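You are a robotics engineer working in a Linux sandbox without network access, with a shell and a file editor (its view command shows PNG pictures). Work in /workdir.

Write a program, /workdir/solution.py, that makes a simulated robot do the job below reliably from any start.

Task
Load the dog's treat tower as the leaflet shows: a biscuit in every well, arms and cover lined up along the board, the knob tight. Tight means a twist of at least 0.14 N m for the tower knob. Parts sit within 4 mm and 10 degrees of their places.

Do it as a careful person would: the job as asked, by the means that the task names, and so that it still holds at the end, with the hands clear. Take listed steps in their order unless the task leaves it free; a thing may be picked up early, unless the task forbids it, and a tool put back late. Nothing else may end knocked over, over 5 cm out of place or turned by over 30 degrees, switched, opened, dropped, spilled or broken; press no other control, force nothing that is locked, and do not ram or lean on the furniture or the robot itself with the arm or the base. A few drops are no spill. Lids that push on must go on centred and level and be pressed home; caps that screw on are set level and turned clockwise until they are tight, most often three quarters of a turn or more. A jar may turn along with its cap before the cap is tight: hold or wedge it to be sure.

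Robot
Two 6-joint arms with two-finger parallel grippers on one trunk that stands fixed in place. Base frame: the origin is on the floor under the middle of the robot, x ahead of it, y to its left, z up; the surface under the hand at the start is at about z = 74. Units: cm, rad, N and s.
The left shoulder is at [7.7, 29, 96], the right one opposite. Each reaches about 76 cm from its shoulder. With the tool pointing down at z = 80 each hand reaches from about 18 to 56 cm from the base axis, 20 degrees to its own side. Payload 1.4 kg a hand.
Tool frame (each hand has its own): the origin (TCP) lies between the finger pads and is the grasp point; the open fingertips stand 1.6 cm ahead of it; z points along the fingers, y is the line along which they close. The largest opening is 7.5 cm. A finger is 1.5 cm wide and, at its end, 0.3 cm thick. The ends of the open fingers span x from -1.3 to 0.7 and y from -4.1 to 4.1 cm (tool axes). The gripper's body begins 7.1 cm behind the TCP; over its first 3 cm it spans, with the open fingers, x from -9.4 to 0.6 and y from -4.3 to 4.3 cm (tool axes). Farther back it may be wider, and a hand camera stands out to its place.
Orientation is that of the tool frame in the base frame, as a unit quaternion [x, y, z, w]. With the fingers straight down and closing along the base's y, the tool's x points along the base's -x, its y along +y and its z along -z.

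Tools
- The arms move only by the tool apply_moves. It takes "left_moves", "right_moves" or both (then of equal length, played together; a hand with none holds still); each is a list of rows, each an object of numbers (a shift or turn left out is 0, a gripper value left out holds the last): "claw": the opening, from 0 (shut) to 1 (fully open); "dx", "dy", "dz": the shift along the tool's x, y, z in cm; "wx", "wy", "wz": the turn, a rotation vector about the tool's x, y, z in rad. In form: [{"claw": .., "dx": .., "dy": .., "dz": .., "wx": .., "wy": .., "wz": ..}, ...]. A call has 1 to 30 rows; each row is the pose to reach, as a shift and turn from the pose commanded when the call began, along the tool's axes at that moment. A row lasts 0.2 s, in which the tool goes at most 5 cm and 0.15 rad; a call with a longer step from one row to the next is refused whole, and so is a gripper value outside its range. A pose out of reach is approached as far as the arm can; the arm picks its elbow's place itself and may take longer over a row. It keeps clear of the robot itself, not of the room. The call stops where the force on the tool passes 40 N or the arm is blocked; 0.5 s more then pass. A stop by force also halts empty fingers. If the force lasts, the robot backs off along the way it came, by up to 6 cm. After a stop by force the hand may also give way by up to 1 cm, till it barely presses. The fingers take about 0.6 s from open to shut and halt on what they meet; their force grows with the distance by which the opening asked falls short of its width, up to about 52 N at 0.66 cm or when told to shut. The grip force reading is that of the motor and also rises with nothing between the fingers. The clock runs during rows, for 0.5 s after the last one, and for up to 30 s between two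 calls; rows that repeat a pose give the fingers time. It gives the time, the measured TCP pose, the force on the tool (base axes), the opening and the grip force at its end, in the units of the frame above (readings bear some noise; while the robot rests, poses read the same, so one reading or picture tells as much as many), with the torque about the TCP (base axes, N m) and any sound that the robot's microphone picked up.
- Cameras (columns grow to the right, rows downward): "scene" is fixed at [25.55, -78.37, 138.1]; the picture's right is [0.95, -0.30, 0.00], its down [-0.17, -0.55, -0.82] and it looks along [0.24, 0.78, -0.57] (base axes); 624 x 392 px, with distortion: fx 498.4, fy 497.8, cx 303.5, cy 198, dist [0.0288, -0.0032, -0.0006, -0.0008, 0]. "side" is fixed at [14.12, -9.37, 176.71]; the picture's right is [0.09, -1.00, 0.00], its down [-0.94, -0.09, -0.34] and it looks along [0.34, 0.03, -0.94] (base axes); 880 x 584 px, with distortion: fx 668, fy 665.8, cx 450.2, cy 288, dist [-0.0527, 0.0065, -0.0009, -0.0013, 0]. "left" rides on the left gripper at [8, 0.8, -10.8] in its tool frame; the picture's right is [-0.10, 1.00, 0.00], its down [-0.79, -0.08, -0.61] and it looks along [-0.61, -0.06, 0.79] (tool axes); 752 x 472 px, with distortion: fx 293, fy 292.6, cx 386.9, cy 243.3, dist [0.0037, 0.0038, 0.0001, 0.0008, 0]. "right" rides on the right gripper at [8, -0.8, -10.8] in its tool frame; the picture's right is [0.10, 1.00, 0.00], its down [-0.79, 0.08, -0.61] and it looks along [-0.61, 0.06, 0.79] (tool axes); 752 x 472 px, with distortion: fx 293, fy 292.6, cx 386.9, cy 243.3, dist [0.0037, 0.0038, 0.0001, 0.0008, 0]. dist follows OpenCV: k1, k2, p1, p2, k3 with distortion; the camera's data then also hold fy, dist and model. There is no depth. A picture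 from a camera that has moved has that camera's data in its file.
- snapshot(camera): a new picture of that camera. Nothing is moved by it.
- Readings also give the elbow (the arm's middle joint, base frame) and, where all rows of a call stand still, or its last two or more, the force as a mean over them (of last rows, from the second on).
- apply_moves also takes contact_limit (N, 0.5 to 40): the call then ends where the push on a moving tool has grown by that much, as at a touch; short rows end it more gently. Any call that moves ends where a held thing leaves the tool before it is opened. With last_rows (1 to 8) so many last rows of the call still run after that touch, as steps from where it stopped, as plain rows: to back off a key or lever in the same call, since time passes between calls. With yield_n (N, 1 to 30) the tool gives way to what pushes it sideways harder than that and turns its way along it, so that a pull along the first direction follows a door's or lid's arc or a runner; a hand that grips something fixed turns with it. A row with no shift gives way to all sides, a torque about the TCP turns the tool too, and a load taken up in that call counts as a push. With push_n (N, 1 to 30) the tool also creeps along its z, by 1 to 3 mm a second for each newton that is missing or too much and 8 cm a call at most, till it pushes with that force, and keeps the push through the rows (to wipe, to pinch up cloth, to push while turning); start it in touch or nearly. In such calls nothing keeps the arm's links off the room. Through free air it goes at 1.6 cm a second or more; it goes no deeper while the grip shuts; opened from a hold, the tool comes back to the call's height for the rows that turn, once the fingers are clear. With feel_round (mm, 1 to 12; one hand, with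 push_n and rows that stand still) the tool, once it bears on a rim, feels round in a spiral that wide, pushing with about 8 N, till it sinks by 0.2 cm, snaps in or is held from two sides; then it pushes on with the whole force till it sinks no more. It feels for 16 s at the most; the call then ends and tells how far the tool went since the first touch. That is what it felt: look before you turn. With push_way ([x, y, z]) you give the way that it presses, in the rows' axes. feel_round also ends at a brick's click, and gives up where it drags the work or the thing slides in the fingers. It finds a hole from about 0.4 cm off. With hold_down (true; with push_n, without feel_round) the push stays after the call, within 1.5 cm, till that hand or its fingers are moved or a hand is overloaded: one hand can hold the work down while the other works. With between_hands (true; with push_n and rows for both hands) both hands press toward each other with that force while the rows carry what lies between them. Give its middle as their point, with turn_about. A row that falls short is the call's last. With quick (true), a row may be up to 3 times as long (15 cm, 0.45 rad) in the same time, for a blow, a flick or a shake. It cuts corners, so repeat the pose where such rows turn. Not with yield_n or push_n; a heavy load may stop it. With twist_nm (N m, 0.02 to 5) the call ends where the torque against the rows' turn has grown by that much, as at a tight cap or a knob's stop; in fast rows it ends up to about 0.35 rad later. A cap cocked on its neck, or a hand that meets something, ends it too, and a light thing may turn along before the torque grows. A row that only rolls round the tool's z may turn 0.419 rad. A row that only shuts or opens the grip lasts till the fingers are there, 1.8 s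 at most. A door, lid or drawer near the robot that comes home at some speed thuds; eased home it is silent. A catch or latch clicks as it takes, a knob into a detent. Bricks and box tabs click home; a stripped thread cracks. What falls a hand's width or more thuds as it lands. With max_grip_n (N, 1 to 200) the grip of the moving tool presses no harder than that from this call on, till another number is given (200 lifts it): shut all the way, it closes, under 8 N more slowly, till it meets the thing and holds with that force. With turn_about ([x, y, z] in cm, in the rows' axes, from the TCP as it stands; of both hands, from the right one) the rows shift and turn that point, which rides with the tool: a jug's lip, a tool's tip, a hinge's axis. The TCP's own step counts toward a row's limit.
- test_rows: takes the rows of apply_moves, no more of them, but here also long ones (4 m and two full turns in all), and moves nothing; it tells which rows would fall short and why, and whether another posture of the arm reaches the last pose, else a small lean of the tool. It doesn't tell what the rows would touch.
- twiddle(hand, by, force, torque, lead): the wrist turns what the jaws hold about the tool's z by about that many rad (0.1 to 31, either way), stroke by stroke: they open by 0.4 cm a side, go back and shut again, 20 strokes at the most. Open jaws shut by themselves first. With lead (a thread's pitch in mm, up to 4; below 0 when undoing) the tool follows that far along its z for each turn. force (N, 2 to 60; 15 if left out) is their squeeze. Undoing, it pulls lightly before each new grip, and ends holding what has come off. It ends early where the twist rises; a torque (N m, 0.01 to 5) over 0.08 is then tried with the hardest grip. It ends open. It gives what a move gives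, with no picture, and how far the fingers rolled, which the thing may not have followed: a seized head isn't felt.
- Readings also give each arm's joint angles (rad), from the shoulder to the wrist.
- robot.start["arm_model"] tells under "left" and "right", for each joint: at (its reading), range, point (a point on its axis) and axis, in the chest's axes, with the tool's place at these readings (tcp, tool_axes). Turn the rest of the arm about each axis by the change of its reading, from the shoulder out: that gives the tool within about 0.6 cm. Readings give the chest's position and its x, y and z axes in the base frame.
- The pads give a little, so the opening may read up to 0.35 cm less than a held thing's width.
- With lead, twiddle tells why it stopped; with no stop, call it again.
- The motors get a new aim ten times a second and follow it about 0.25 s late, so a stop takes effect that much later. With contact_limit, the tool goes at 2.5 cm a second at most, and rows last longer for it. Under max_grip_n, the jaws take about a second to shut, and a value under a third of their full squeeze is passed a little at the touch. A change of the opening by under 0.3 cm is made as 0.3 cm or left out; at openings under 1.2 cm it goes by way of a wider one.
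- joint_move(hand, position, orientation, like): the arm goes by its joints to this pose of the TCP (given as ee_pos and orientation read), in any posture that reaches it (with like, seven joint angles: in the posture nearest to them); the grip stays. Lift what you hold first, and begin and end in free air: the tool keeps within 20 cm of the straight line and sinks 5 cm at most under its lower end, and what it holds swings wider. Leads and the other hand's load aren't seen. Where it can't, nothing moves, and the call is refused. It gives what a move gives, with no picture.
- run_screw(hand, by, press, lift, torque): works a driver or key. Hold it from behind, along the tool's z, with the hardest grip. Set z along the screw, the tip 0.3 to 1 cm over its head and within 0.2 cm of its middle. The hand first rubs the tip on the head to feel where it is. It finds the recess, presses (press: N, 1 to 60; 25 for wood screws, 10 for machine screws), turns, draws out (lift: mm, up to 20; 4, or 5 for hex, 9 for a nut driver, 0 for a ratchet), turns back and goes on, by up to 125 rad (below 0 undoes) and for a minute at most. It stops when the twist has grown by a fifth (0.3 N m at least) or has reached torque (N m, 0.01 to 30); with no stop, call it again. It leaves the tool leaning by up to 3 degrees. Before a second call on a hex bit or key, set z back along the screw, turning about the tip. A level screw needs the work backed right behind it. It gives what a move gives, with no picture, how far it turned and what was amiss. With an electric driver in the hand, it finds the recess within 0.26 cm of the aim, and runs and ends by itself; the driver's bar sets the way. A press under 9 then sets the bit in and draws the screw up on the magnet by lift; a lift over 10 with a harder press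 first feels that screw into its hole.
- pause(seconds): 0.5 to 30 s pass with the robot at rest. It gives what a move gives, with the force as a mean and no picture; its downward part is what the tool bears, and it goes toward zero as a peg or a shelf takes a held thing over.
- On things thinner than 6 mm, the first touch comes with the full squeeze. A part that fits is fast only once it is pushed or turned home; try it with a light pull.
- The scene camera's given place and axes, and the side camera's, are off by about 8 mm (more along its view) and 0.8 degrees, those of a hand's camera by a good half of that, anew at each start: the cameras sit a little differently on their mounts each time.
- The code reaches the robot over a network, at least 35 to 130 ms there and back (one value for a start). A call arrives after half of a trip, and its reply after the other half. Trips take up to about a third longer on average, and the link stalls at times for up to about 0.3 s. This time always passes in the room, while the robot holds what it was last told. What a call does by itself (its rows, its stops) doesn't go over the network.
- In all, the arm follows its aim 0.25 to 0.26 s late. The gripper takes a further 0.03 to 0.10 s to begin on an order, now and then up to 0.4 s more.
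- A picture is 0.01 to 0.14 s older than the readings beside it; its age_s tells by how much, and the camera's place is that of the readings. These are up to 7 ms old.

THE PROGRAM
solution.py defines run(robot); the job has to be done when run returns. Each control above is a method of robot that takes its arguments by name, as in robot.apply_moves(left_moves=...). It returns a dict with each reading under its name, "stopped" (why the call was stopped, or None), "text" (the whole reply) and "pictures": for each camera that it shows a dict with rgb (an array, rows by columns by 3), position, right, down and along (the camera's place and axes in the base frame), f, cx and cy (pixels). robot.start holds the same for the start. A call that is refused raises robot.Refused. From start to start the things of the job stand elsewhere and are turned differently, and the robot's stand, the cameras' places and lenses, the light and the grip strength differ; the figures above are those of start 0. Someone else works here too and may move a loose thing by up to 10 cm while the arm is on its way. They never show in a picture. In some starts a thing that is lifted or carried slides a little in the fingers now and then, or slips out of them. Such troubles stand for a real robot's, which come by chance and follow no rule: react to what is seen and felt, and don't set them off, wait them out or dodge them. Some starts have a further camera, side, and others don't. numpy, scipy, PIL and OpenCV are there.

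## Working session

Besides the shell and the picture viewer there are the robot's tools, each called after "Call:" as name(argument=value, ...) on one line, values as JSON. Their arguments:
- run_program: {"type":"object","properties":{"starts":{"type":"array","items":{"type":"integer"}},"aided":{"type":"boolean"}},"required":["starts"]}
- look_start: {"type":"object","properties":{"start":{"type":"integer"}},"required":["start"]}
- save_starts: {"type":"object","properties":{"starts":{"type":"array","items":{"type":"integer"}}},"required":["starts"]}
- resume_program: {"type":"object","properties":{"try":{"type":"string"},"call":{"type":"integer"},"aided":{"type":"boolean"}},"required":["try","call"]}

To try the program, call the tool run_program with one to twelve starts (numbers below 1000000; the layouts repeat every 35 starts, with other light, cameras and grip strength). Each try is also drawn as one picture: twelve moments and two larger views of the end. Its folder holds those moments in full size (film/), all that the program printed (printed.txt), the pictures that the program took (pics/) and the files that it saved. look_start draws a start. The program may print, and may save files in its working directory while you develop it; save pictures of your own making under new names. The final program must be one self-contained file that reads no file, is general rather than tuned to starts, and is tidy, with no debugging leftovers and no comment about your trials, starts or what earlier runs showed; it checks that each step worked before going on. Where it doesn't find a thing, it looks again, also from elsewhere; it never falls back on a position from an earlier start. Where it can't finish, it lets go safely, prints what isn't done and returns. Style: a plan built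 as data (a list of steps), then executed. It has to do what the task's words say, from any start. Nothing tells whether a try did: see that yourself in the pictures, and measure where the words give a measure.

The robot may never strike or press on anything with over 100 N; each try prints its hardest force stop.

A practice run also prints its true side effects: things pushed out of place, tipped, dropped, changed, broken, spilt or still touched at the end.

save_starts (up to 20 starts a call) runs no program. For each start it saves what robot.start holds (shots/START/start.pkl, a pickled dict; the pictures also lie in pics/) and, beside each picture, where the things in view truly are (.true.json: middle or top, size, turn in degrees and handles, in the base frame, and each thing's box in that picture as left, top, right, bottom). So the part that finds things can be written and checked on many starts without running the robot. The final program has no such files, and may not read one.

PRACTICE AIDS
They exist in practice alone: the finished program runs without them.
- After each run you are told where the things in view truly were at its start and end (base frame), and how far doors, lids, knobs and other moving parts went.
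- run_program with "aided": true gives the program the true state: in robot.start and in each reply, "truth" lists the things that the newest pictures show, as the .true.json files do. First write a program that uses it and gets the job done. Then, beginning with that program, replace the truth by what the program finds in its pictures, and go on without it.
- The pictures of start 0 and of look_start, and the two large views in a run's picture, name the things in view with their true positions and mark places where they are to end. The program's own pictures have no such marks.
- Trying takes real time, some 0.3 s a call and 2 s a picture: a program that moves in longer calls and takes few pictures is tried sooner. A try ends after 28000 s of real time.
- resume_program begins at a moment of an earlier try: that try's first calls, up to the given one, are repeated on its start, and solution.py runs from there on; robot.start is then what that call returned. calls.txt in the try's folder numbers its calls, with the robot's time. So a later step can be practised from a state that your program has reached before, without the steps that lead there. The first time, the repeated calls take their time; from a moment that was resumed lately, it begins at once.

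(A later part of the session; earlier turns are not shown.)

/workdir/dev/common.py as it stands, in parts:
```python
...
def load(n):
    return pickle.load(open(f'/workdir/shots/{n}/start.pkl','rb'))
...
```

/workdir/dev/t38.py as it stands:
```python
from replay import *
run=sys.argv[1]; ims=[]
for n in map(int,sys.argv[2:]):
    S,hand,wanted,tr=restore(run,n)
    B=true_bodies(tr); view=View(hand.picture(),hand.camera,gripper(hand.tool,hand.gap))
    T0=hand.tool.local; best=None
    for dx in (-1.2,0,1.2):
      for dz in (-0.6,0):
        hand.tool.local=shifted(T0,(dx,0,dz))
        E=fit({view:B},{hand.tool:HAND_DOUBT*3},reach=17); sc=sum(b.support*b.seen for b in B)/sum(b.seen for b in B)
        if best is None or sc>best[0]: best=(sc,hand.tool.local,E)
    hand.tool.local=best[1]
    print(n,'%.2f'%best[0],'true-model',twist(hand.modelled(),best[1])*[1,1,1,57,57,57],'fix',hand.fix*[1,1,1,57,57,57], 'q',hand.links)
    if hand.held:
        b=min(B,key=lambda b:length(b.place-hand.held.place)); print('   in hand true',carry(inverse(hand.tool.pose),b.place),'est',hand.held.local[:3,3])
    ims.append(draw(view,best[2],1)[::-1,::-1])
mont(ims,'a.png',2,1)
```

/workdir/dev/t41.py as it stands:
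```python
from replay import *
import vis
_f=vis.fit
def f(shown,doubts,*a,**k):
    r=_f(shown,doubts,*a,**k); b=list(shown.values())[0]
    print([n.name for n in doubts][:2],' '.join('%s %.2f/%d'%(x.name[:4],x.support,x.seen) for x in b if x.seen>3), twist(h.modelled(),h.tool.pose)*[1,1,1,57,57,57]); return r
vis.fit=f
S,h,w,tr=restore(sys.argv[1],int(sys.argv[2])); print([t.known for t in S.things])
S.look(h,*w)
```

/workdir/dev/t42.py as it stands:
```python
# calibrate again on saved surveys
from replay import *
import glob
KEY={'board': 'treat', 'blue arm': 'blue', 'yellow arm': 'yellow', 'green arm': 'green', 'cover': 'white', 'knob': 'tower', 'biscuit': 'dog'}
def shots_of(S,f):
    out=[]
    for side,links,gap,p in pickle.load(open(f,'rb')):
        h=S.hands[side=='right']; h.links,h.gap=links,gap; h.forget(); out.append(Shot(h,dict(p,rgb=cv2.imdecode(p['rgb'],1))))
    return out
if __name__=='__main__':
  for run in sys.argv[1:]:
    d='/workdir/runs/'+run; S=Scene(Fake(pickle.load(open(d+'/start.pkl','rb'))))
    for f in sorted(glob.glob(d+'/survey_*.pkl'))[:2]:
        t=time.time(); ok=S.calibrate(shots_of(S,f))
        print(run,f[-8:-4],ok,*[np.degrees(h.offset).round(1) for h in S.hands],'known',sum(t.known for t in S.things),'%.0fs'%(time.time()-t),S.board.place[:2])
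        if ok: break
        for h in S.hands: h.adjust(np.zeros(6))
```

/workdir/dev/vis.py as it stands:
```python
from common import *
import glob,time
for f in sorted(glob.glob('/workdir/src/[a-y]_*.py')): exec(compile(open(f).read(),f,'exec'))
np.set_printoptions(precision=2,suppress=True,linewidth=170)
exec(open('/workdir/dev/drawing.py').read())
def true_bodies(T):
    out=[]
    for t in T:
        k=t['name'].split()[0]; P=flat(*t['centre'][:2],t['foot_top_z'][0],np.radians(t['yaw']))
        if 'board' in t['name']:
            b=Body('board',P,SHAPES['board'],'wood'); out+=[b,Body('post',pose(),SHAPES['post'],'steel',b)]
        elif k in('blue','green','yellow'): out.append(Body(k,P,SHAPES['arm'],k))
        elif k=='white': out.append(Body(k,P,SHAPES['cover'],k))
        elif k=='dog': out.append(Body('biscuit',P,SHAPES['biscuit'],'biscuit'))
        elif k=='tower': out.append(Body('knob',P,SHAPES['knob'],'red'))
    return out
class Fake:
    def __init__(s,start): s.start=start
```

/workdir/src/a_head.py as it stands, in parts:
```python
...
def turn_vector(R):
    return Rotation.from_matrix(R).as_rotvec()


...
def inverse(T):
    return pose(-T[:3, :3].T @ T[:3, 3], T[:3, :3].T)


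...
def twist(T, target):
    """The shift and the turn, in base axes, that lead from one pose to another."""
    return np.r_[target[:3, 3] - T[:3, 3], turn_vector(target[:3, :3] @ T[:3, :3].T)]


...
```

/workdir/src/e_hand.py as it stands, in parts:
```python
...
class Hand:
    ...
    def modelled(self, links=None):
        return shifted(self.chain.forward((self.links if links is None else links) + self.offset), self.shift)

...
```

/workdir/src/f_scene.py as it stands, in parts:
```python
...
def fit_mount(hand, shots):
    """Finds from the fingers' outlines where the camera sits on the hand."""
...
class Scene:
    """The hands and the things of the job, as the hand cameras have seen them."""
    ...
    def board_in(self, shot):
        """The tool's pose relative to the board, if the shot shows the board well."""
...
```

Call:
run_program(starts=[0,4,8,12,15,5,19,23], aided=true)

```text
start 0: the program ran to its end; ended at 1688 s after 929 calls; force stops 0; side effects: none; picture: runs/042_start0/film.png
truly, at the start (base frame, cm): treat tower board middle [62.0, -0.9, 80.4], turned -79.0 degrees; blue swivel arm middle [57.8, -21.2, 75.2], turned -3.0 degrees; dog biscuit middle [32.5, 5.8, 74.7], turned -61.0 degrees; dog biscuit middle [43.8, 10.2, 74.7], turned 168.0 degrees; yellow swivel arm middle [62.5, 29.1, 75.2], turned 2.0 degrees; dog biscuit middle [32.8, -4.4, 74.7], turned 62.0 degrees; dog biscuit middle [45.0, 3.1, 74.7], turned 107.0 degrees; green swivel arm middle [68.6, -33.4, 75.2], turned 166.0 degrees; dog biscuit middle [41.6, -15.1, 74.7], turned 24.0 degrees; dog biscuit middle [40.5, -6.5, 74.7], turned 153.0 degrees; white swivel cover middle [60.9, 20.9, 74.7], turned 1.0 degrees; tower knob middle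 [31.0, -13.3, 75.2], turned -70.0 degrees
truly, at the end (base frame, cm): treat tower board middle [62.1, -1.0, 80.4], turned -79.0 degrees; blue swivel arm middle [62.1, -1.0, 78.4], turned 100.0 degrees; dog biscuit middle [63.0, -7.8, 78.5], turned -95.0 degrees; dog biscuit middle [62.9, -7.6, 80.9], turned 179.0 degrees; yellow swivel arm middle [62.1, -0.9, 80.8], turned -79.0 degrees; dog biscuit middle [60.6, 5.7, 78.5], turned 139.0 degrees; dog biscuit middle [60.8, 5.9, 83.4], turned 69.0 degrees; green swivel arm middle [62.2, -1.0, 83.2], turned -80.0 degrees; dog biscuit middle [60.9, 5.8, 80.9], turned 99.0 degrees; white swivel cover middle [62.1, -1.0, 85.1], turned -80.0 degrees; tower knob middle [62.1, -1.0, 87.1], turned 34.0 degrees; scrap tray middle [53.0, -52.2, 75.1], turned -90.0 degrees; thumb nut middle [53.5, -70.0, 86.0], turned -90.0 degrees; stove fan head middle [51.7, -70.0, 83.0], turned -90.0 degrees; new module middle [53.5, -70.0, 80.5], turned -90.0 degrees
look the table over: the pictures of the board don't agree
look the table over: the pictures of the board don't agree
cover onto the post: the cover sticks on the post
knob tight: the parts had turned with the knob
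The treat tower is loaded.

start 4: the program ran to its end; ended at 1505 s after 847 calls; force stops 0; side effects: none; picture: runs/042_start4/film.png
truly, at the start (base frame, cm): treat tower board middle [55.4, -1.2, 80.4], turned -89.0 degrees; blue swivel arm middle [56.9, -22.4, 75.2], turned -10.0 degrees; dog biscuit middle [32.4, 7.3, 74.7], turned 15.0 degrees; dog biscuit middle [35.7, 0.0, 74.7], turned -93.0 degrees; yellow swivel arm middle [48.8, 36.0, 75.2], turned -18.0 degrees; dog biscuit middle [38.7, 25.3, 74.7], turned 174.0 degrees; dog biscuit middle [29.8, 13.1, 74.7], turned 17.0 degrees; green swivel arm middle [54.7, -37.0, 75.2], turned 153.0 degrees; dog biscuit middle [39.6, -17.5, 74.7], turned 169.0 degrees; dog biscuit middle [30.5, -0.4, 74.7], turned -12.0 degrees; white swivel cover middle [54.3, 22.9, 74.7], turned 6.0 degrees; tower knob middle [40.9, -6.7, 75.2], turned -24.0 degrees
truly, at the end (base frame, cm): treat tower board middle [60.7, -2.1, 80.4], turned -89.0 degrees; blue swivel arm middle [60.7, -2.2, 78.4], turned 91.0 degrees; dog biscuit middle [61.1, -8.9, 83.4], turned -38.0 degrees; dog biscuit middle [60.7, 4.7, 80.9], turned -141.0 degrees; yellow swivel arm middle [60.7, -2.1, 80.8], turned -89.0 degrees; dog biscuit middle [60.3, 4.7, 78.5], turned 117.0 degrees; dog biscuit middle [60.6, -9.0, 80.9], turned -57.0 degrees; green swivel arm middle [60.7, -2.1, 83.2], turned -90.0 degrees; dog biscuit middle [60.9, -8.8, 78.5], turned 173.0 degrees; dog biscuit middle [60.5, 4.8, 83.4], turned 75.0 degrees; white swivel cover middle [60.7, -2.2, 85.1], turned -88.0 degrees; tower knob middle [60.7, -2.1, 87.1], turned -58.0 degrees; scrap tray middle [48.0, -52.2, 75.1], turned -90.0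 degrees; thumb nut middle [48.5, -70.0, 86.0], turned -90.0 degrees; stove fan head middle [46.7, -70.0, 83.0], turned -90.0 degrees; new module middle [48.5, -70.0, 80.5], turned -90.0 degrees
look the table over: the pictures of the board don't agree
knob onto the stud: the left hand fell short
The treat tower is loaded.

start 8: the program ran to its end; ended at 1530 s after 884 calls; force stops 0; side effects: none; picture: runs/042_start8/film.png
truly, at the start (base frame, cm): treat tower board middle [63.6, -2.3, 80.4], turned -94.0 degrees; blue swivel arm middle [65.5, -22.2, 75.2], turned -179.0 degrees; dog biscuit middle [51.7, 39.8, 74.7], turned -33.0 degrees; dog biscuit middle [46.3, 10.9, 74.7], turned -31.0 degrees; yellow swivel arm middle [57.2, 30.2, 75.2], turned -5.0 degrees; dog biscuit middle [44.4, -3.9, 74.7], turned -37.0 degrees; dog biscuit middle [46.2, -9.9, 74.7], turned 55.0 degrees; green swivel arm middle [51.8, -35.3, 75.2], turned -158.0 degrees; dog biscuit middle [50.3, -22.8, 74.7], turned 154.0 degrees; dog biscuit middle [32.8, -1.6, 74.7], turned -17.0 degrees; white swivel cover middle [56.1, 19.9, 74.7], turned 7.0 degrees; tower knob middle [40.9, -21.4, 75.2], turned -75.0 degrees; scrap tray middle [53.0, -52.2, 75.1], turned -90.0 degrees
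truly, at the end (base frame, cm): treat tower board middle [63.5, -2.3, 80.4], turned -95.0 degrees; blue swivel arm middle [63.5, -2.3, 78.4], turned -94.0 degrees; dog biscuit middle [63.8, 4.5, 78.5], turned -68.0 degrees; dog biscuit middle [62.6, -9.0, 83.4], turned -28.0 degrees; yellow swivel arm middle [63.5, -2.3, 80.8], turned -95.0 degrees; dog biscuit middle [62.5, -9.1, 80.9], turned -44.0 degrees; dog biscuit middle [63.9, 4.6, 80.9], turned 28.0 degrees; green swivel arm middle [63.5, -2.3, 83.2], turned -96.0 degrees; dog biscuit middle [62.8, -9.2, 78.5], turned 151.0 degrees; dog biscuit middle [64.2, 4.4, 83.4], turned 75.0 degrees; white swivel cover middle [63.5, -2.3, 85.1], turned -96.0 degrees; tower knob middle [63.5, -2.3, 87.1], turned -50.0 degrees; scrap tray middle [53.0, -52.2, 75.1], turned -90.0 degrees; thumb nut middle [53.5, -70.0, 86.0], turned -90.0 degrees; stove fan head middle [51.7, -70.0, 83.0], turned -90.0 degrees
first biscuit into the green arm: the fingers missed the biscuit
The treat tower is loaded.

start 12: the program ran to its end; ended at 582 s after 324 calls; force stops 0; side effects: none; picture: runs/042_start12/film.png
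truly, at the start (base frame, cm): treat tower board middle [64.0, -3.9, 80.4], turned -91.0 degrees; blue swivel arm middle [60.0, -26.5, 75.2], turned 0.0 degrees; dog biscuit middle [42.7, 16.4, 74.7], turned -151.0 degrees; dog biscuit middle [46.2, -23.0, 74.7], turned -107.0 degrees; yellow swivel arm middle [59.6, 32.4, 75.2], turned 133.0 degrees; dog biscuit middle [41.7, -1.5, 74.7], turned -142.0 degrees; dog biscuit middle [50.6, 3.4, 74.7], turned 126.0 degrees; green swivel arm middle [49.1, -38.9, 75.2], turned -19.0 degrees; dog biscuit middle [38.2, -26.0, 74.7], turned -57.0 degrees; dog biscuit middle [50.0, 9.2, 74.7], turned -180.0 degrees; white swivel cover middle [58.3, 18.4, 74.7], turned 2.0 degrees; tower knob middle [48.4, -6.7, 75.2], turned -167.0 degrees; scrap tray middle [53.0, -57.2, 75.1], turned -90.0 degrees; thumb nut middle [53.5, -75.0, 86.0], turned -90.0 degrees; stove fan head middle [51.7, -75.0, 83.0], turned -90.0 degrees
truly, at the end (base frame, cm): treat tower board middle [64.0, -3.8, 80.4], turned -91.0 degrees; blue swivel arm middle [64.0, -3.8, 78.4], turned 89.0 degrees; dog biscuit middle [63.9, -10.6, 81.0], turned -166.0 degrees; dog biscuit middle [64.1, -10.7, 78.5], turned -106.0 degrees; yellow swivel arm middle [64.0, -3.8, 80.8], turned 90.0 degrees; dog biscuit middle [63.8, 3.1, 81.0], turned -165.0 degrees; dog biscuit middle [50.6, 3.4, 74.7], turned 126.0 degrees; green swivel arm middle [69.2, -6.1, 81.3], turned 27.0 degrees; dog biscuit middle [38.2, -26.0, 74.7], turned -57.0 degrees; dog biscuit middle [63.7, 2.9, 78.5], turned 163.0 degrees; white swivel cover middle [58.3, 18.4, 74.7], turned 2.0 degrees; tower knob middle [48.4, -6.7, 75.2], turned -167.0 degrees; scrap tray middle [53.0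, -57.2, 75.1], turned -90.0 degrees
green arm onto the post: the green arm isn't where it was
green arm onto the post: the green arm isn't where it was
green arm onto the post: the green arm isn't where it was
green arm onto the post: the green arm isn't where it was
green arm onto the post: the green arm isn't where it was
green arm onto the post: the green arm isn't where it was
Not done: green arm onto the post, green arm in line, first biscuit into the green arm, second biscuit into the green arm, cover onto the post, arms and cover in line, knob onto the stud, knob tight

start 15: the program ran to its end; ended at 1658 s after 923 calls; force stops 0; side effects: none; picture: runs/042_start15/film.png
truly, at the start (base frame, cm): treat tower board middle [59.5, 3.5, 80.4], turned 82.0 degrees; blue swivel arm middle [64.8, -18.5, 75.2], turned -1.0 degrees; dog biscuit middle [31.3, 25.1, 74.7], turned 35.0 degrees; dog biscuit middle [37.5, -14.5, 74.7], turned -7.0 degrees; yellow swivel arm middle [35.8, 34.2, 75.2], turned 7.0 degrees; dog biscuit middle [35.0, -0.2, 74.7], turned -168.0 degrees; dog biscuit middle [44.2, -13.7, 74.7], turned -116.0 degrees; green swivel arm middle [55.2, -32.6, 75.2], turned -161.0 degrees; dog biscuit middle [44.0, 5.9, 74.7], turned -18.0 degrees; dog biscuit middle [33.1, 14.2, 74.7], turned -49.0 degrees; white swivel cover middle [61.4, 40.1, 74.7], turned -51.0 degrees; tower knob middle [26.2, -6.6, 75.2], turned -92.0 degrees; scrap tray middle [48.0, -47.2, 75.1], turned -90.0 degrees
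truly, at the end (base frame, cm): treat tower board middle [59.5, 3.4, 80.4], turned 82.0 degrees; blue swivel arm middle [59.5, 3.4, 78.4], turned 81.0 degrees; dog biscuit middle [60.5, 10.3, 80.9], turned -69.0 degrees; dog biscuit middle [60.3, 10.1, 78.5], turned -65.0 degrees; yellow swivel arm middle [59.5, 3.5, 80.8], turned -97.0 degrees; dog biscuit middle [58.3, -3.2, 80.9], turned 141.0 degrees; dog biscuit middle [60.1, 10.5, 83.4], turned -162.0 degrees; green swivel arm middle [59.5, 3.5, 83.2], turned -97.0 degrees; dog biscuit middle [58.8, -3.2, 83.4], turned -25.0 degrees; dog biscuit middle [58.5, -3.3, 78.5], turned -101.0 degrees; white swivel cover middle [59.5, 3.5, 85.1], turned -97.0 degrees; tower knob middle [59.5, 3.4, 87.1], turned -14.0 degrees; scrap tray middle [48.0, -47.2, 75.1], turned -90.0 degrees; thumb nut middle [48.5, -65.0, 86.0], turned -90.0 degrees; stove fan head middle [46.7, -65.0, 83.0], turned -90.0 degrees; new module middle [48.5, -65.0, 80.5], turned -90.0 degrees
blue arm onto the post: stopped in row 10 (right hand): the held thing left the tool; the commanded pose is now the measured one
blue arm onto the post: the blue arm sticks on the post
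blue arm onto the post: the blue arm sticks on the post
knob tight: the parts had turned with the knob
The treat tower is loaded.

start 5: the program ran to its end; ended at 847 s after 443 calls; force stops 0; side effects: none; picture: runs/042_start5/film.png
truly, at the start (base frame, cm): treat tower board middle [55.5, -7.0, 80.4], turned -85.0 degrees; blue swivel arm middle [53.1, -27.5, 75.2], turned 7.0 degrees; dog biscuit middle [51.8, 33.5, 74.7], turned 168.0 degrees; dog biscuit middle [68.8, 13.7, 74.7], turned 98.0 degrees; yellow swivel arm middle [32.5, 24.4, 75.2], turned -18.0 degrees; dog biscuit middle [35.4, -20.1, 74.7], turned 140.0 degrees; dog biscuit middle [39.8, -14.4, 74.7], turned -27.0 degrees; green swivel arm middle [53.9, -37.0, 75.2], turned 2.0 degrees; dog biscuit middle [29.2, 3.0, 74.7], turned 71.0 degrees; dog biscuit middle [39.2, -32.7, 74.7], turned 48.0 degrees; white swivel cover middle [54.1, 14.6, 74.7], turned 4.0 degrees; tower knob middle [39.4, -8.0, 75.2], turned 107.0 degrees; scrap tray middle [48.0, -57.2, 75.1], turned -90.0 degrees
truly, at the end (base frame, cm): treat tower board middle [55.5, -7.0, 80.4], turned -85.0 degrees; blue swivel arm middle [55.5, -7.0, 78.4], turned 94.0 degrees; dog biscuit middle [55.3, 0.0, 78.5], turned 90.0 degrees; dog biscuit middle [55.4, -0.2, 81.0], turned 39.0 degrees; yellow swivel arm middle [55.6, -7.0, 80.8], turned 94.0 degrees; dog biscuit middle [55.8, -13.7, 80.9], turned 122.0 degrees; dog biscuit middle [55.0, 0.0, 83.4], turned -92.0 degrees; green swivel arm middle [55.5, -7.1, 83.2], turned 94.0 degrees; dog biscuit middle [55.6, -13.9, 78.5], turned 13.0 degrees; dog biscuit middle [56.1, -13.9, 83.4], turned 14.0 degrees; white swivel cover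 middle [55.6, -7.0, 85.1], turned -85.0 degrees; tower knob middle [55.2, -6.8, 88.0], turned 51.0 degrees; scrap tray middle [48.0, -57.2, 75.1], turned -90.0 degrees; thumb nut middle [48.5, -75.0, 86.0], turned -90.0 degrees
blue arm onto the post: the blue arm sticks on the post
yellow arm onto the post: the left hand doesn't reach that far
knob tight: the knob isn't where it was
knob tight: the knob isn't where it was
knob tight: the knob isn't where it was
knob tight: the knob isn't where it was
knob tight: the knob isn't where it was
knob tight: the knob isn't where it was
Not done: knob tight

start 19: the program ran to its end; ended at 1580 s after 882 calls; force stops 0; side effects: none; picture: runs/042_start19/film.png
truly, at the start (base frame, cm): treat tower board middle [56.5, -1.2, 80.4], turned -77.0 degrees; blue swivel arm middle [54.5, -23.1, 75.2], turned 0.0 degrees; dog biscuit middle [36.9, -3.2, 74.7], turned -89.0 degrees; dog biscuit middle [53.1, 21.5, 74.7], turned -166.0 degrees; yellow swivel arm middle [40.5, 36.2, 75.2], turned 52.0 degrees; dog biscuit middle [39.3, -9.5, 74.7], turned 145.0 degrees; dog biscuit middle [23.5, 9.6, 74.7], turned -17.0 degrees; green swivel arm middle [53.7, -35.9, 75.2], turned 27.0 degrees; dog biscuit middle [33.4, 13.5, 74.7], turned -27.0 degrees; dog biscuit middle [32.5, -14.9, 74.7], turned -120.0 degrees; white swivel cover middle [62.5, 28.9, 74.7], turned 87.0 degrees; tower knob middle [26.0, -11.7, 75.2], turned -106.0 degrees
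truly, at the end (base frame, cm): treat tower board middle [56.3, -1.1, 80.4], turned -78.0 degrees; blue swivel arm middle [56.2, -1.2, 78.4], turned 100.0 degrees; dog biscuit middle [57.2, -7.8, 80.9], turned -100.0 degrees; dog biscuit middle [55.1, 5.8, 78.5], turned 104.0 degrees; yellow swivel arm middle [56.3, -1.2, 80.8], turned -80.0 degrees; dog biscuit middle [55.1, 5.8, 80.9], turned 156.0 degrees; dog biscuit middle [57.5, -7.8, 78.5], turned -139.0 degrees; green swivel arm middle [56.3, -1.2, 83.2], turned 101.0 degrees; dog biscuit middle [57.3, -7.8, 83.4], turned -78.0 degrees; dog biscuit middle [55.0, 5.6, 83.4], turned -63.0 degrees; white swivel cover middle [56.3, -1.2, 85.1], turned -79.0 degrees; tower knob middle [56.3, -1.1, 87.1], turned -25.0 degrees; scrap tray middle [48.0, -52.2, 75.1], turned -90.0 degrees; thumb nut middle [48.5, -70.0, 86.0], turned -90.0 degrees; stove fan head middle [46.7, -70.0, 83.0], turned -90.0 degrees; new module middle [48.5, -70.0, 80.5], turned -90.0 degrees
cover onto the post: the cover sticks on the post
knob tight: the parts had turned with the knob
The treat tower is loaded.

start 23: the program ran to its end; ended at 346 s after 156 calls; force stops 0; side effects: none; picture: runs/042_start23/film.png
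truly, at the start (base frame, cm): treat tower board middle [67.0, -16.0, 80.4], turned 89.0 degrees; blue swivel arm middle [65.0, -37.0, 75.2], turned 3.0 degrees; dog biscuit middle [49.2, -26.8, 74.7], turned -116.0 degrees; dog biscuit middle [33.3, -25.9, 74.7], turned 139.0 degrees; yellow swivel arm middle [58.4, 22.3, 75.2], turned -19.0 degrees; dog biscuit middle [51.3, -14.9, 74.7], turned 98.0 degrees; dog biscuit middle [42.7, 9.1, 74.7], turned -132.0 degrees; green swivel arm middle [73.0, -51.6, 75.2], turned 151.0 degrees; dog biscuit middle [46.9, -50.4, 74.7], turned -179.0 degrees; dog biscuit middle [31.9, 6.0, 74.7], turned -135.0 degrees; white swivel cover middle [60.6, 7.0, 74.7], turned -26.0 degrees; tower knob middle [39.2, -11.4, 75.2], turned 31.0 degrees
truly, at the end (base frame, cm): treat tower board middle [67.0, -16.1, 80.4], turned 89.0 degrees; blue swivel arm middle [67.1, -16.1, 78.4], turned 101.0 degrees; dog biscuit middle [49.2, -26.8, 74.7], turned -116.0 degrees; dog biscuit middle [66.1, -9.4, 78.5], turned 98.0 degrees; yellow swivel arm middle [67.0, -16.1, 80.8], turned 92.0 degrees; dog biscuit middle [51.3, -14.9, 74.7], turned 98.0 degrees; dog biscuit middle [68.0, -22.8, 78.5], turned -123.0 degrees; green swivel arm middle [73.0, -51.6, 75.2], turned 151.0 degrees; dog biscuit middle [46.9, -50.4, 74.7], turned -179.0 degrees; dog biscuit middle [31.9, 6.0, 74.7], turned -135.0 degrees; white swivel cover middle [60.6, 7.0, 74.7], turned -26.0 degrees; tower knob middle [39.2, -11.4, 75.2], turned 31.0 degrees
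yellow arm in line: no hand can swivel the parts on the post
yellow arm in line: no hand can swivel the parts on the post
yellow arm in line: no hand can swivel the parts on the post
yellow arm in line: no hand can swivel the parts on the post
yellow arm in line: no hand can swivel the parts on the post
yellow arm in line: no hand can swivel the parts on the post
Not done: yellow arm in line, first biscuit into the yellow arm, second biscuit into the yellow arm, green arm onto the post, green arm in line, first biscuit into the green arm, second biscuit into the green arm, cover onto the post, arms and cover in line, knob onto the stud, knob tight
```

```bash
cd /workdir/runs; grep -n -A22 "STEP thread green" 042_start12/log.txt | cut -c1-205; echo; grep -n -A22 "STEP set_knob" 042_start5/log.txt | cut -c1-205
```

```text
79: 228   408 STEP thread green arm
80- 228   408  take green arm right tilt 45 [ 48.92 -38.86  74.  ]
81- 231   418  look 48 r d[-0.1 -0.1 -0.2 -0.1 -0.2  0.1] green 0.64/115 0.1s
82- 233   420  locate green arm 1 from [ 48.71 -39.01  74.  ] to False None 0.12
83- 233   420  look 49 r d[-0.2 -0.   0.  -0.4  0.3  0.3] green 0.44/134 0.8s
84- 236   424   gap 3.94 53.2
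85- 239   432  look 50 r d[ 0.  -0.3 -0.5 -0.8  0.2  0. ] board 0.84/6 green 0.51/126 est[ 7.6   4.64 15.8 ] true[ 7.62  4.63 15.8 ] yaw -59.7/-60 tilt 3.2/3 SLID [-0.1  -0.01 -0.75] 2.3 1.3s
86- 247   444  look 51 r d[-0.2  0.4 -0.1  0.9  0.1  0.3] board 0.78/19 green 0.53/122 est[ 1.77  1.37 13.81] true[ 1.77  1.53 13.8 ] yaw -56.5/-57 tilt 3.9/4 SLID [-0.03  0.01 -0.4 ] 1.5 0.2s
87- 255   454  look 52 r d[ 0.1 -0.2 -0.  -0.5 -0.1 -0. ] board 0.70/21 green 0.55/122 est[-0.97 -0.51 15.26] true[-0.99 -0.42 15.3 ] yaw -61.1/-62 tilt 0.9/1 0.3s
88- 263   464  look 53 r d[ 0.1 -0.   0.1 -0.1 -0.1 -0.1] board 0.74/20 green 0.54/122 est[-0.76 -0.41 15.35] true[-0.79 -0.31 15.4 ] yaw -61.5/-62 tilt 1.5/2 0.2s
89- 271   474  look 54 r d[-0.1  0.1  0.   0.1  0.   0. ] board 0.77/21 green 0.54/122 est[-0.38 -0.1  15.34] true[-0.3  -0.11 15.4 ] yaw -59.7/-60 tilt 0.1/0 0.2s
90- 277   481  look 55 r d[-0.1  0.1 -0.   0.1 -0.1  0. ] board 0.81/21 green 0.55/122 est[ 0.08  0.03 15.29] true[ 0.   0.  15.3] yaw -60.1/-60 tilt 0.2/0 0.2s
91- 290   519  slid in 13 calls [-2.22  2.23  0.07  0.22  0.59  0.69] [-3.7, -1.3, -1.4]
92- 293   522  locate board 1 from [63.76 -3.96 74.  ] to False None 0.28
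93- 293   522 TROUBLE the board isn't where it was
94- 293   522  look 56 r d[ 0.1 -0.2  0.   0.  -0.  -0.1] board 0.28/190 green 0.04/92 yaw -60.0/-62 1.8s
95- 295   527 TROUBLE the green arm isn't where it was
96- 295   527  look 57 r d[ 0.1  0.1  0.1 -0.6  0.4  0.2] board 0.71/79 green 0.10/78 yaw 39.9/-62 1.5s
97- 297   530 TROUBLE the green arm isn't where it was
98- 297   530  look 58 r d[ 0.1 -0.3  0.2 -0.3  0.4  0.1] board 0.80/75 green 0.10/95 yaw 39.9/-62 3.0s
99- 298   530 TROUBLE the green arm isn't where it was
100- 298   530  look 59 l d[-0.  -0.2  0.4  0.1 -0.1 -0.2] board 0.89/55 green 0.17/63 yaw 8.9/-62 2.7s
101- 301   544 TROUBLE the green arm isn't where it was

151: 389   763 STEP set_knob
152- 389   763  take knob left tilt 45 [39.4  -8.16 74.  ]
153- 391   769  look 89 l d[-0.3  0.3 -0.2  1.1 -0.8 -0. ] knob 0.79/41 0.2s
154- 393   772  look 90 l d[ 0.  -0.1 -0.1 -0.  -0.   0. ] knob 0.77/38 0.2s
155- 397   777   gap 3.89 50.8
156- 399   784  look 91 l d[-0.1  0.3 -0.2  0.5  0.6 -0. ] board 0.83/29 knob 0.83/28 est[ 0.28  0.05 16.83] true[ 0.21  0.08 16.8 ] yaw 29.4/-44 tilt 0.6/0 0.3s
157- 407   794  look 92 l d[-0.1 -0.  -0.1 -0.   0.1 -0. ] board 0.91/33 knob 0.86/27 est[-0.09  0.04 14.03] true[ 0.1  -0.01 14.  ] yaw 30.1/-43 tilt 0.9/1 0.2s
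158- 414   803  look 93 l d[ 0.2  0.1  0.   0.3 -0.3  0. ] board 0.91/33 knob 0.87/27 est[ 0.07 -0.18 14.19] true[ 0.18 -0.22 14.2 ] yaw 30.5/-43 tilt 0.3/1 0.2s
159- 419   809  look 94 l d[-0.  -0.   0.1 -0.1  0.  -0. ] board 0.90/33 knob 0.88/27 est[-0.02 -0.   14.43] true[ 0.1  -0.01 14.4 ] yaw 29.5/-44 tilt 0.6/1 0.2s
160- 421   811  look 95 l d[ 0.  -0.   0.2 -0.2 -0.  -0. ] board 0.89/34 knob 0.81/28 est[-0.19 -0.05 13.84] true[ 0.  0. 14.] yaw 29.5/-44 tilt 0.8/4 0.3s
161- 425   816  look 96 l d[-0.  -0.  -0.2  0.   0.1 -0. ] board 0.91/34 knob 0.85/27 est[-0.02  0.09 14.39] true[ 0.22  0.18 14.5 ] yaw 29.0/-44 tilt 1.1/4 0.2s
162- 427   818  look 97 l d[ 0.1 -0.   0.3 -0.  -0.2  0. ] board 0.87/36 knob 0.80/27 est[ 0.07  0.19 13.95] true[ 0.23  0.28 14.1 ] yaw 29.0/-44 tilt 1.0/4 0.2s
163- 429   821 STEP tighten
164- 432   831 TROUBLE the knob isn't where it was
165- 432   831  look 98 r d[-0.2 -0.2 -0.1 -0.3  0.3 -0. ] board 0.80/169 knob 0.25/40 est[ 0.    0.   13.95] true[ 0.23  0.28 14.  ] yaw 30.0/-44 tilt 0.0/7 0.6s
166- 434   834 TROUBLE the knob isn't where it was
167- 434   834  look 99 r d[-0.1 -0.1  0.  -0.3  0.2  0. ] board 0.81/171 knob 0.25/41 est[ 0.    0.   13.95] true[ 0.23  0.28 14.  ] yaw 30.0/-44 tilt 0.0/7 0.4s
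168- 436   836 TROUBLE the knob isn't where it was
169- 436   836  look 100 r d[-0.1 -0.1 -0.1 -0.3  0.4 -0. ] board 0.79/167 knob 0.26/41 est[ 0.    0.   13.95] true[ 0.23  0.28 14.  ] yaw 30.0/-44 tilt 0.0/7 0.4s
170- 438   838 TROUBLE the knob isn't where it was
171- 438   838  look 101 r d[-0.1 -0.1 -0.1 -0.4  0.4  0. ] board 0.79/168 knob 0.26/41 est[ 0.    0.   13.95] true[ 0.23  0.28 14.  ] yaw 30.0/-44 tilt 0.0/7 0.3s
172- 440   840 TROUBLE the knob isn't where it was
173- 440   840  look 102 r d[-0.1 -0.1 -0.1 -0.4  0.3  0. ] board 0.79/168 knob 0.27/41 est[ 0.    0.   13.95] true[ 0.23  0.28 14.  ] yaw 30.0/-44 tilt 0.0/7 0.4s
```

```bash
cd /workdir/dev && python3 replay.py 042_start12 50 55 042_start5:97 042_start5:98; cd ../runs; for s in 0 15 5 19; do echo == $s; grep -n -B3 "sticks" 042_start$s/log.txt | cut -c1-190; grep "slid in" 042_start$s/log.txt | cut -c1-100; done; grep -h "slid in" 042_start{4,8,12,23}/log.txt | cut -c1-100; grep -h SHORT 042*/log.txt
```

```text
50 board 0.77/6 board 0.77/6 green arm 0.50/125
55 board 0.76/21 board 0.76/21 green arm 0.54/122
97 board 0.86/36 knob 0.80/27
98 the knob isn't where it was
98 board 0.78/168 knob 0.26/40
== 0
128- 402   756  locate board 1 from [62.05 -0.95 74.  ] to False None 0.45
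129- 402   756  look 75 l d[-0.3  0.2 -0.2 -0.   0.1  0.1] board 0.45/48 cover 0.71/83 est[-5.68  7.33 16.73] true[-5.59  7.4  16.6 ] yaw 39.5/39 tilt 0.7/1 2.6s
130- 408   767  look 76 l d[-0.1  0.   0.   0.2 -0.1 -0. ] board 0.92/24 cover 0.63/83 est[ 0.04  0.11 14.63] true[-0.02 -0.1  14.6 ] yaw 39.6/39 tilt 0.5/1 0.2s
131: 421   808 TROUBLE the cover sticks on the post
  94   190  slid in 10 calls [ 0.13  0.06  0.39  0.07 -0.16 -0.  ] [-2.4, -0.8, -0.9]
 205   406  slid in 5 calls [-0.06  0.03  0.31  0.28  0.55 -0.  ] [-3.3, 1.7, -0.8]
 324   614  slid in 3 calls [ 0.13  0.1   0.03 -0.09  0.17  0.  ] [2.1, 1.0, 0.0]
 435   846  slid in 9 calls [ 0.16 -0.08  0.15  0.01 -0.02 -0.02] [-4.5, 1.9, -0.1]
== 15
18-  65   135  look 5 r d[-0.3 -0.6 -0.6 -0.6  0.2  0.2] board 0.81/32 blue  0.51/126 est[ 3.84  7.82 17.3 ] true[ 3.96  7.73 17.4 ] yaw -30.1/-30 tilt 0.4/1 0.7s
19-  73   147  look 6 r d[-0.8  0.3 -0.1  0.4  0.7  0.2] board 0.92/38 blue  0.51/125 est[ 0.26  0.83 14.9 ] true[ 0.4   0.76 15.1 ] yaw -29.4/-29 tilt 1.1/1 0.1s
20-  77   152  look 7 r d[-0.1  0.1 -0.  -0.3  0.   0.1] board 0.90/40 blue  0.50/126 est[ 0.07  0.03 15.2 ] true[ 0.1   0.01 15.3 ] yaw -30.0/-30 tilt 0.4/1 0.2s
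21:  91   194 TROUBLE the blue arm sticks on the post
22-  93   197  look 8 r d[-0.3 -0.4 -0.6 -0.7  0.4  0.4] board 0.80/36 blue  0.52/126 est[ 5.33  7.35 16.16] true[ 5.33  7.31 16.2 ] yaw -39.3/-39 tilt 1.6/1 0.7s
23- 101   209  look 9 r d[-0.3  0.1 -0.1  0.3  0.3  0.1] board 0.89/45 blue  0.50/126 est[ 0.04  0.45 14.6 ] true[ 0.14  0.42 14.7 ] yaw -39.7/-40 tilt 0.8/1 0.2s
24- 105   214  look 10 r d[-0.1 -0.   0.1  0.   0.1 -0.1] board 0.91/43 blue  0.51/126 est[-0.09  0.11 15.22] true[-0.01  0.1  15.3 ] yaw -40.3/-40 tilt 0.1/0 0.2s
25: 118   254 TROUBLE the blue arm sticks on the post
 139   286  slid in 4 calls [ 0.34 -0.05  0.47  0.13 -0.24 -0.09] [0.9, -0.8, -1.0]
 225   446  slid in 4 calls [-0.02  0.13  0.24  0.21  0.12 -0.17] [1.2, -1.0, -0.5]
 322   622  slid in 2 calls [ 0.3  -0.1   0.33  0.23 -0.39 -0.22] [-1.9, -2.1, -0.1]
 417   788  slid in 1 calls [ 0.04 -0.02 -0.12 -0.05 -0.12 -0.  ] [0.3, -0.1, -1.1]
== 5
14-  48   101  look 6 r d[-0.  -1.  -0.1 -0.4 -0.1  0.1] board 0.58/38 blue  0.49/128 est[-1.    0.1  14.97] true[ 1.88 -0.36 16.8 ] yaw -19.7/-21 tilt 0.5/1 0.7s
15-  50   104  locate board 1 from [55.43 -7.12 74.  ] to False None 0.53
16-  50   104  look 7 r d[ 0.1  0.  -0.  -0.2 -0.1 -0. ] board 0.55/38 blue  0.50/128 est[-0.03 -0.03 15.07] true[ 2.66 -0.53 16.9 ] yaw -19.9/-21 tilt 0.2/1 0.9s
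17:  64   146 TROUBLE the blue arm sticks on the post
  83   193  slid in 4 calls [ 0.09  0.04  0.18  0.12 -0.39  0.01] [-0.6, -0.1, 0.4]
 179   391  slid in 4 calls [-0.07  0.02  0.08 -0.15  0.43 -0.  ] [-2.9, -1.4, -0.6]
 263   543  slid in 3 calls [-0.1  -0.04  0.25 -0.06  0.15  0.  ] [-1.6, -0.1, -1.5]
 353   699  slid in 1 calls [ 0.05 -0.02 -0.16 -0.07  0.04  0.06] [-1.2, 1.0, -1.5]
== 19
118- 317   620  look 72 l d[-0.1  0.  -0.2  0.1  0.4  0. ] board 0.63/113 cover 0.80/87 est[-5.79  6.89 17.3 ] true[-5.76  7.08 17.3 ] yaw 39.3/39 tilt 0.7/0 0.2s
119- 320   625  look 73 l d[-0.1  0.1 -0.   0.3  0.1  0. ] board 0.87/34 cover 0.82/86 est[ 0.23  0.1  14.56] true[ 0.22  0.05 14.6 ] yaw 40.4/40 tilt 0.7/1 0.2s
120- 322   627  look 74 l d[-0.1 -0.   0.1  0.  -0.3 -0. ] board 0.89/30 cover 0.81/86 est[-0.07  0.09 14.76] true[-0.1   0.02 14.7 ] yaw 39.5/39 tilt 0.3/1 0.2s
121: 335   667 TROUBLE the cover sticks on the post
  41    96  slid in 4 calls [ 0.06 -0.01  0.14 -0.06  0.16 -0.  ] [-1.9, -0.6, -0.7]
 139   291  slid in 5 calls [ 0.02  0.15  0.11  0.09 -0.08  0.15] [-0.5, 0.5, -1.4]
 218   436  slid in 3 calls [-0.03  0.    0.12 -0.05  0.11 -0.01] [-2.9, -1.7, -1.6]
 346   684  slid in 1 calls [ 0.04 -0.08  0.13 -0.29 -0.1   0.03] [-2.3, 1.7, 0.0]
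  79   187  slid in 10 calls [ 0.02  0.01  0.45  0.04 -0.05 -0.02] [-3.6, -0.6, -1.5]
 178   368  slid in 5 calls [-0.21  0.25  0.09  0.14  0.23  0.01] [0.5, -1.3, -0.2]
 288   558  slid in 3 calls [-0.03 -0.04 -0.1  -0.1   0.28 -0.05] [2.5, 0.9, 0.1]
 374   710  slid in 2 calls [0.04 0.02 0.06 0.03 0.09 0.03] [0.1, 0.5, 1.5]
  47   103  slid in 4 calls [ 0.05  0.02  0.13  0.02 -0.04 -0.  ] [-1.9, -2.0, -1.6]
 144   278  slid in 6 calls [-0.22  0.19 -0.03  0.11  0.22  0.02] [0.3, 0.9, 0.2]
 250   465  slid in 3 calls [-0.08 -0.05  0.05 -0.15  0.35 -0.  ] [0.4, 0.4, 0.6]
 387   706  slid in 9 calls [-0.01 -0.01 -0.16  0.04  0.13 -0.03] [-1.6, -0.1, -0.7]
  45    99  slid in 5 calls [ 0.01 -0.01  0.04 -0.09  0.19 -0.  ] [-4.9, -1.8, -1.1]
 152   279  slid in 5 calls [-0.02  0.13  0.07  0.22  0.37  0.09] [-0.6, 0.4, -0.6]
 290   519  slid in 13 calls [-2.22  2.23  0.07  0.22  0.59  0.69] [-3.7, -1.3, -1.4]
  44    99  slid in 4 calls [-0.01  0.01 -0.13 -0.01  0.03  0.  ] [1.4, -0.4, -0.6]
 146   325  slid in 4 calls [-0.18  0.02  0.22 -0.06  0.18  0.11] [-0.7, -1.2, 0.1]
 424   795 SHORT time: 795.1 left_ee_pos: [60.07, -2.26, 90.07] left_orientation: [0.283, 0.868, -0.144, 0.382] left_wrist_force: [0.5, -0.2, 0.7] left_mean force: [0.63, -0.07, 0.54] left_wrist_torque: [0.01, 0.01, 0.01] left_finger_gap: 5.11 left_grip_force: 0.0 left_joint angles: [0.511, 0.923, 0.0, 0.988, 0.396,
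```

View /workdir/dev/a.png

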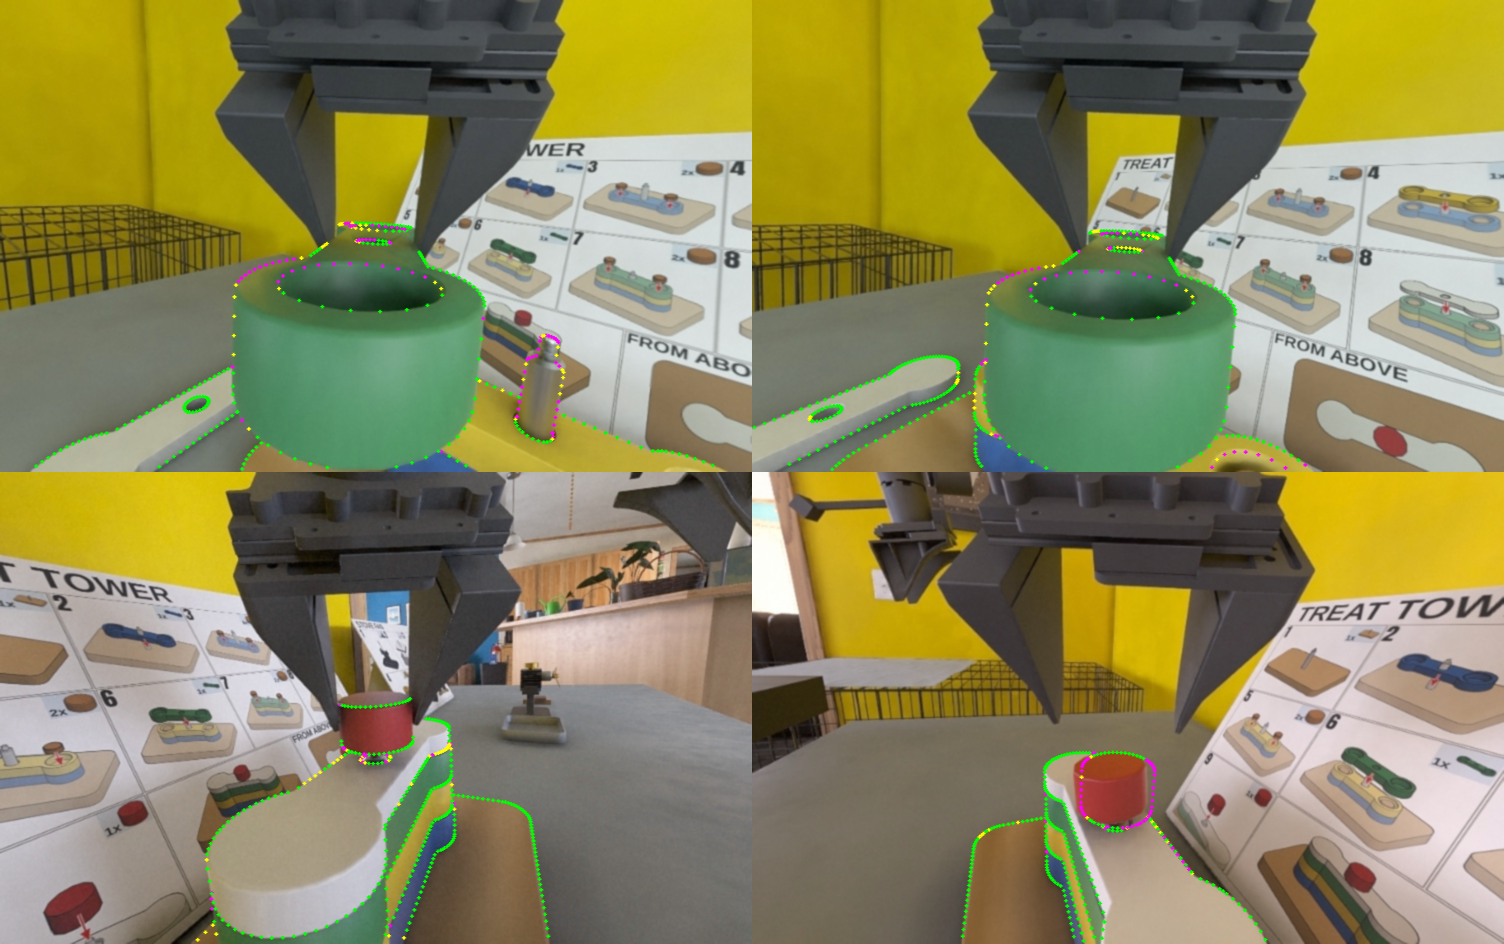

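```bash
cd /workdir/dev && sed -n 3,16p ../runs/042_start5/log.txt | cut -c1-190; cat > t44.py <<'E'
from t42 import *
d='/workdir/runs/'+sys.argv[1]
for f in sorted(glob.glob(d+'/survey_*.pkl')):
    S=Scene(Fake(pickle.load(open(d+'/start.pkl','rb')))); shots=shots_of(S,f)
    for h in S.hands: fit_mount(h,[s for s in shots if s.hand is h])
    print(f[-8:-4],*[twist(h.mount,h.camera.local)*[1,1,1,57,57,57] for h in S.hands])
    for s in shots:
        T=S.board_in(s)
        if T is None: print('   none'); continue
        B=s.hand.modelled(s.links)@inverse(T); print('  ',s.hand.side[0],B[:3,3],np.degrees(turn_vector(B[:3,:3])))
E
python3 t44.py 042_start0
```

```text
  25    34 STEP thread blue arm
  25    34  take blue arm right tilt 40 [ 53.14 -27.65  74.  ]
  27    66  look 1 r d[-0.  -0.  -0.   0.4 -0.2 -0.1] blue  0.72/120 0.2s
  29    69  look 2 r d[-0.1 -0.1  0.1 -0.2 -0.2  0.1] blue  0.49/141 0.6s
  33    74   gap 3.96 49.6
  35    81  locate board 1 from [55.49 -7.12 74.  ] to False None 0.10
  35    81  look 3 r d[-0.1 -0.2 -0.2 -0.2  0.2 -0.1] board 0.50/33 blue  0.51/128 est[ 2.88  8.46 17.26] true[ 2.94  8.38 17.4 ] yaw -20.0/-21 tilt 0.2/0 1.5s
  43    94  locate yellow arm 1 from [32.3  24.09 74.  ] to False None 0.43
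  43    94  locate knob 1 from [39.44 -8.15 74.  ] to False None 0.00
  43    94  look 4 r d[-0.4 -0.8 -1.3 -0.2  0.3  0.1] board 0.54/42 blue  0.49/129 est[-0.64  0.39 13.82] true[ 0.2  -0.02 15.3 ] yaw -20.4/-21 tilt 0.9/1 1.4s
  45    97  look 5 r d[ 0.1 -1.  -0.3 -0.5 -0.  -0. ] board 0.61/38 blue  0.49/129 est[-1.08  0.03 14.87] true[ 0.66 -0.46 16.6 ] yaw -20.0/-21 tilt 0.6/0 0.6s
  48   101  look 6 r d[-0.  -1.  -0.1 -0.4 -0.1  0.1] board 0.58/38 blue  0.49/128 est[-1.    0.1  14.97] true[ 1.88 -0.36 16.8 ] yaw -19.7/-21 tilt 0.5/1 0.7s
  50   104  locate board 1 from [55.43 -7.12 74.  ] to False None 0.53
  50   104  look 7 r d[ 0.1  0.  -0.  -0.2 -0.1 -0. ] board 0.55/38 blue  0.50/128 est[-0.03 -0.03 15.07] true[ 2.66 -0.53 16.9 ] yaw -19.9/-21 tilt 0.2/1 0.9s
0025 [-0.85 -0.31  0.53  0.12  0.42 -0.02] [-0.18  0.38 -0.58 -0.4   0.43 -0.24]
   l [62.41 -1.66 75.93] [ -2.97   2.27 101.37]
   l [62.38 -2.4  75.78] [ -2.76   2.17 100.64]
   none
   l [63.65 -0.82 75.81] [ -4.66  -1.05 100.84]
   l [63.91 -0.72 75.79] [ -2.51  -0.65 101.26]
   none
   none
   none
   none
   none
0045 [-0.85 -0.31  0.55  0.11  0.38 -0.01] [-0.16  0.37 -0.61 -0.4   0.39 -0.26]
   l [62.02 -1.81 76.39] [ -2.71   0.39 101.9 ]
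   l [62.36 -2.56 75.75] [ -2.99   2.15 100.68]
   none
   l [63.68 -0.76 75.8 ] [ -4.58  -1.17 100.85]
   l [63.89 -0.81 75.79] [ -2.61  -0.78 101.19]
   none
   none
   none
   none
   none
0065 [-0.86 -0.31  0.55  0.14  0.4  -0.01] [-0.16  0.37 -0.61 -0.4   0.4  -0.3 ]
   l [62.11 -1.89 76.16] [ -2.8    1.3  101.54]
   l [62.42 -2.39 75.85] [ -2.66   2.37 100.88]
   none
   l [63.57 -0.76 75.8 ] [ -4.8   -1.04 100.68]
   l [63.93 -0.82 75.71] [ -2.6   -0.65 101.11]
   none
   none
   none
   none
   none
```

```bash
cd /workdir/dev && grep -h offsets ../runs/042*/log.txt; python3 t41.py 042_start5 4 2>&1 | cut -c1-150 | sed -n '2,21p' | cut -c1-120 | sort -k3 -r | head -5;  python3 t38.py 042_start5 3 4
```

```text
  65   101  offsets [-0.4  0.1  0.4  2.   1.2 -1.1] [-0.5  0.1  0.2  2.9  1.7 -3.5] known 12
  25    35  offsets [-0.2  0.   0.2  0.  -1.2  1.7] [-0.3 -0.   0.1 -0.3 -1.7  1.4] known 12
  25    35  offsets [-0.2  0.   0.2 -0.1 -0.7  1.3] [-0.6  0.   0.2  3.6  1.  -4.2] known 12
  25    36  offsets [-0.   0.   0.1  2.3  0.8  1.5] [ 0.   0.1  0.1 -1.3  1.  -0. ] known 12
  25    35  offsets [ 0.4  0.  -0.  -1.   0.9 -1. ] [ 0.3  0.   0.  -0.4  2.3 -1.9] known 12
  45    92  offsets [-0.3 -0.   0.1  2.2  0.2 -1.9] [-0.3 -0.1  0.1  0.4 -0.6 -0. ] known 12
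  25    34  offsets [-0.5  0.1  0.2  2.5  1.   1.2] [-0.2 -0.   0.2 -2.   0.2 -1.7] known 12
  25    36  offsets [-0.2  0.1  0.2 -1.6  0.4 -1. ] [-0.6  0.   0.1  1.4  1.6 -4.8] known 12
['tool', 'board'] boar 0.55/42 blue 0.48/129 yell 0.09/75 knob 0.00/16 bisc 0.03/11 [-0.4  -1.06 -1.48 -0.22  0.83  0.03
['tool', 'board'] boar 0.52/38 blue 0.48/127 yell 0.66/80 bisc 0.87/6 post 0.04/8 [-0.2  -0.11 -0.2  -0.18  0.48 -0.13]
['tool'] boar 0.58/41 [-0.46 -1.22 -1.5  -0.57  0.42 -0.02]
['tool'] boar 0.57/41 [-0.6  -1.13 -1.57 -0.52 -0.06 -0.04]
['tool'] boar 0.56/42 [-0.68 -0.13 -1.56 -0.53 -0.03 -0.07]
3 0.48 true-model [-0.08 -0.06 -0.11 -0.45  0.45 -0.29] fix [0. 0. 0. 0. 0. 0.] q [ 0.42  0.51  1.5   0.67  1.04 -0.73]
   in hand true [ 0.64 -0.02  2.06] est [0.67 0.   2.07]
4 0.49 true-model [-0.17  0.02 -0.18 -0.09  0.54 -0.2 ] fix [-0.12 -0.19 -0.25 -0.23  0.2  -0.07] q [ 0.31  0.88  0.95  0.92  1.01 -0.84]
   in hand true [ 0.6  -0.02  2.06] est [0.65 0.03 2.07]
```

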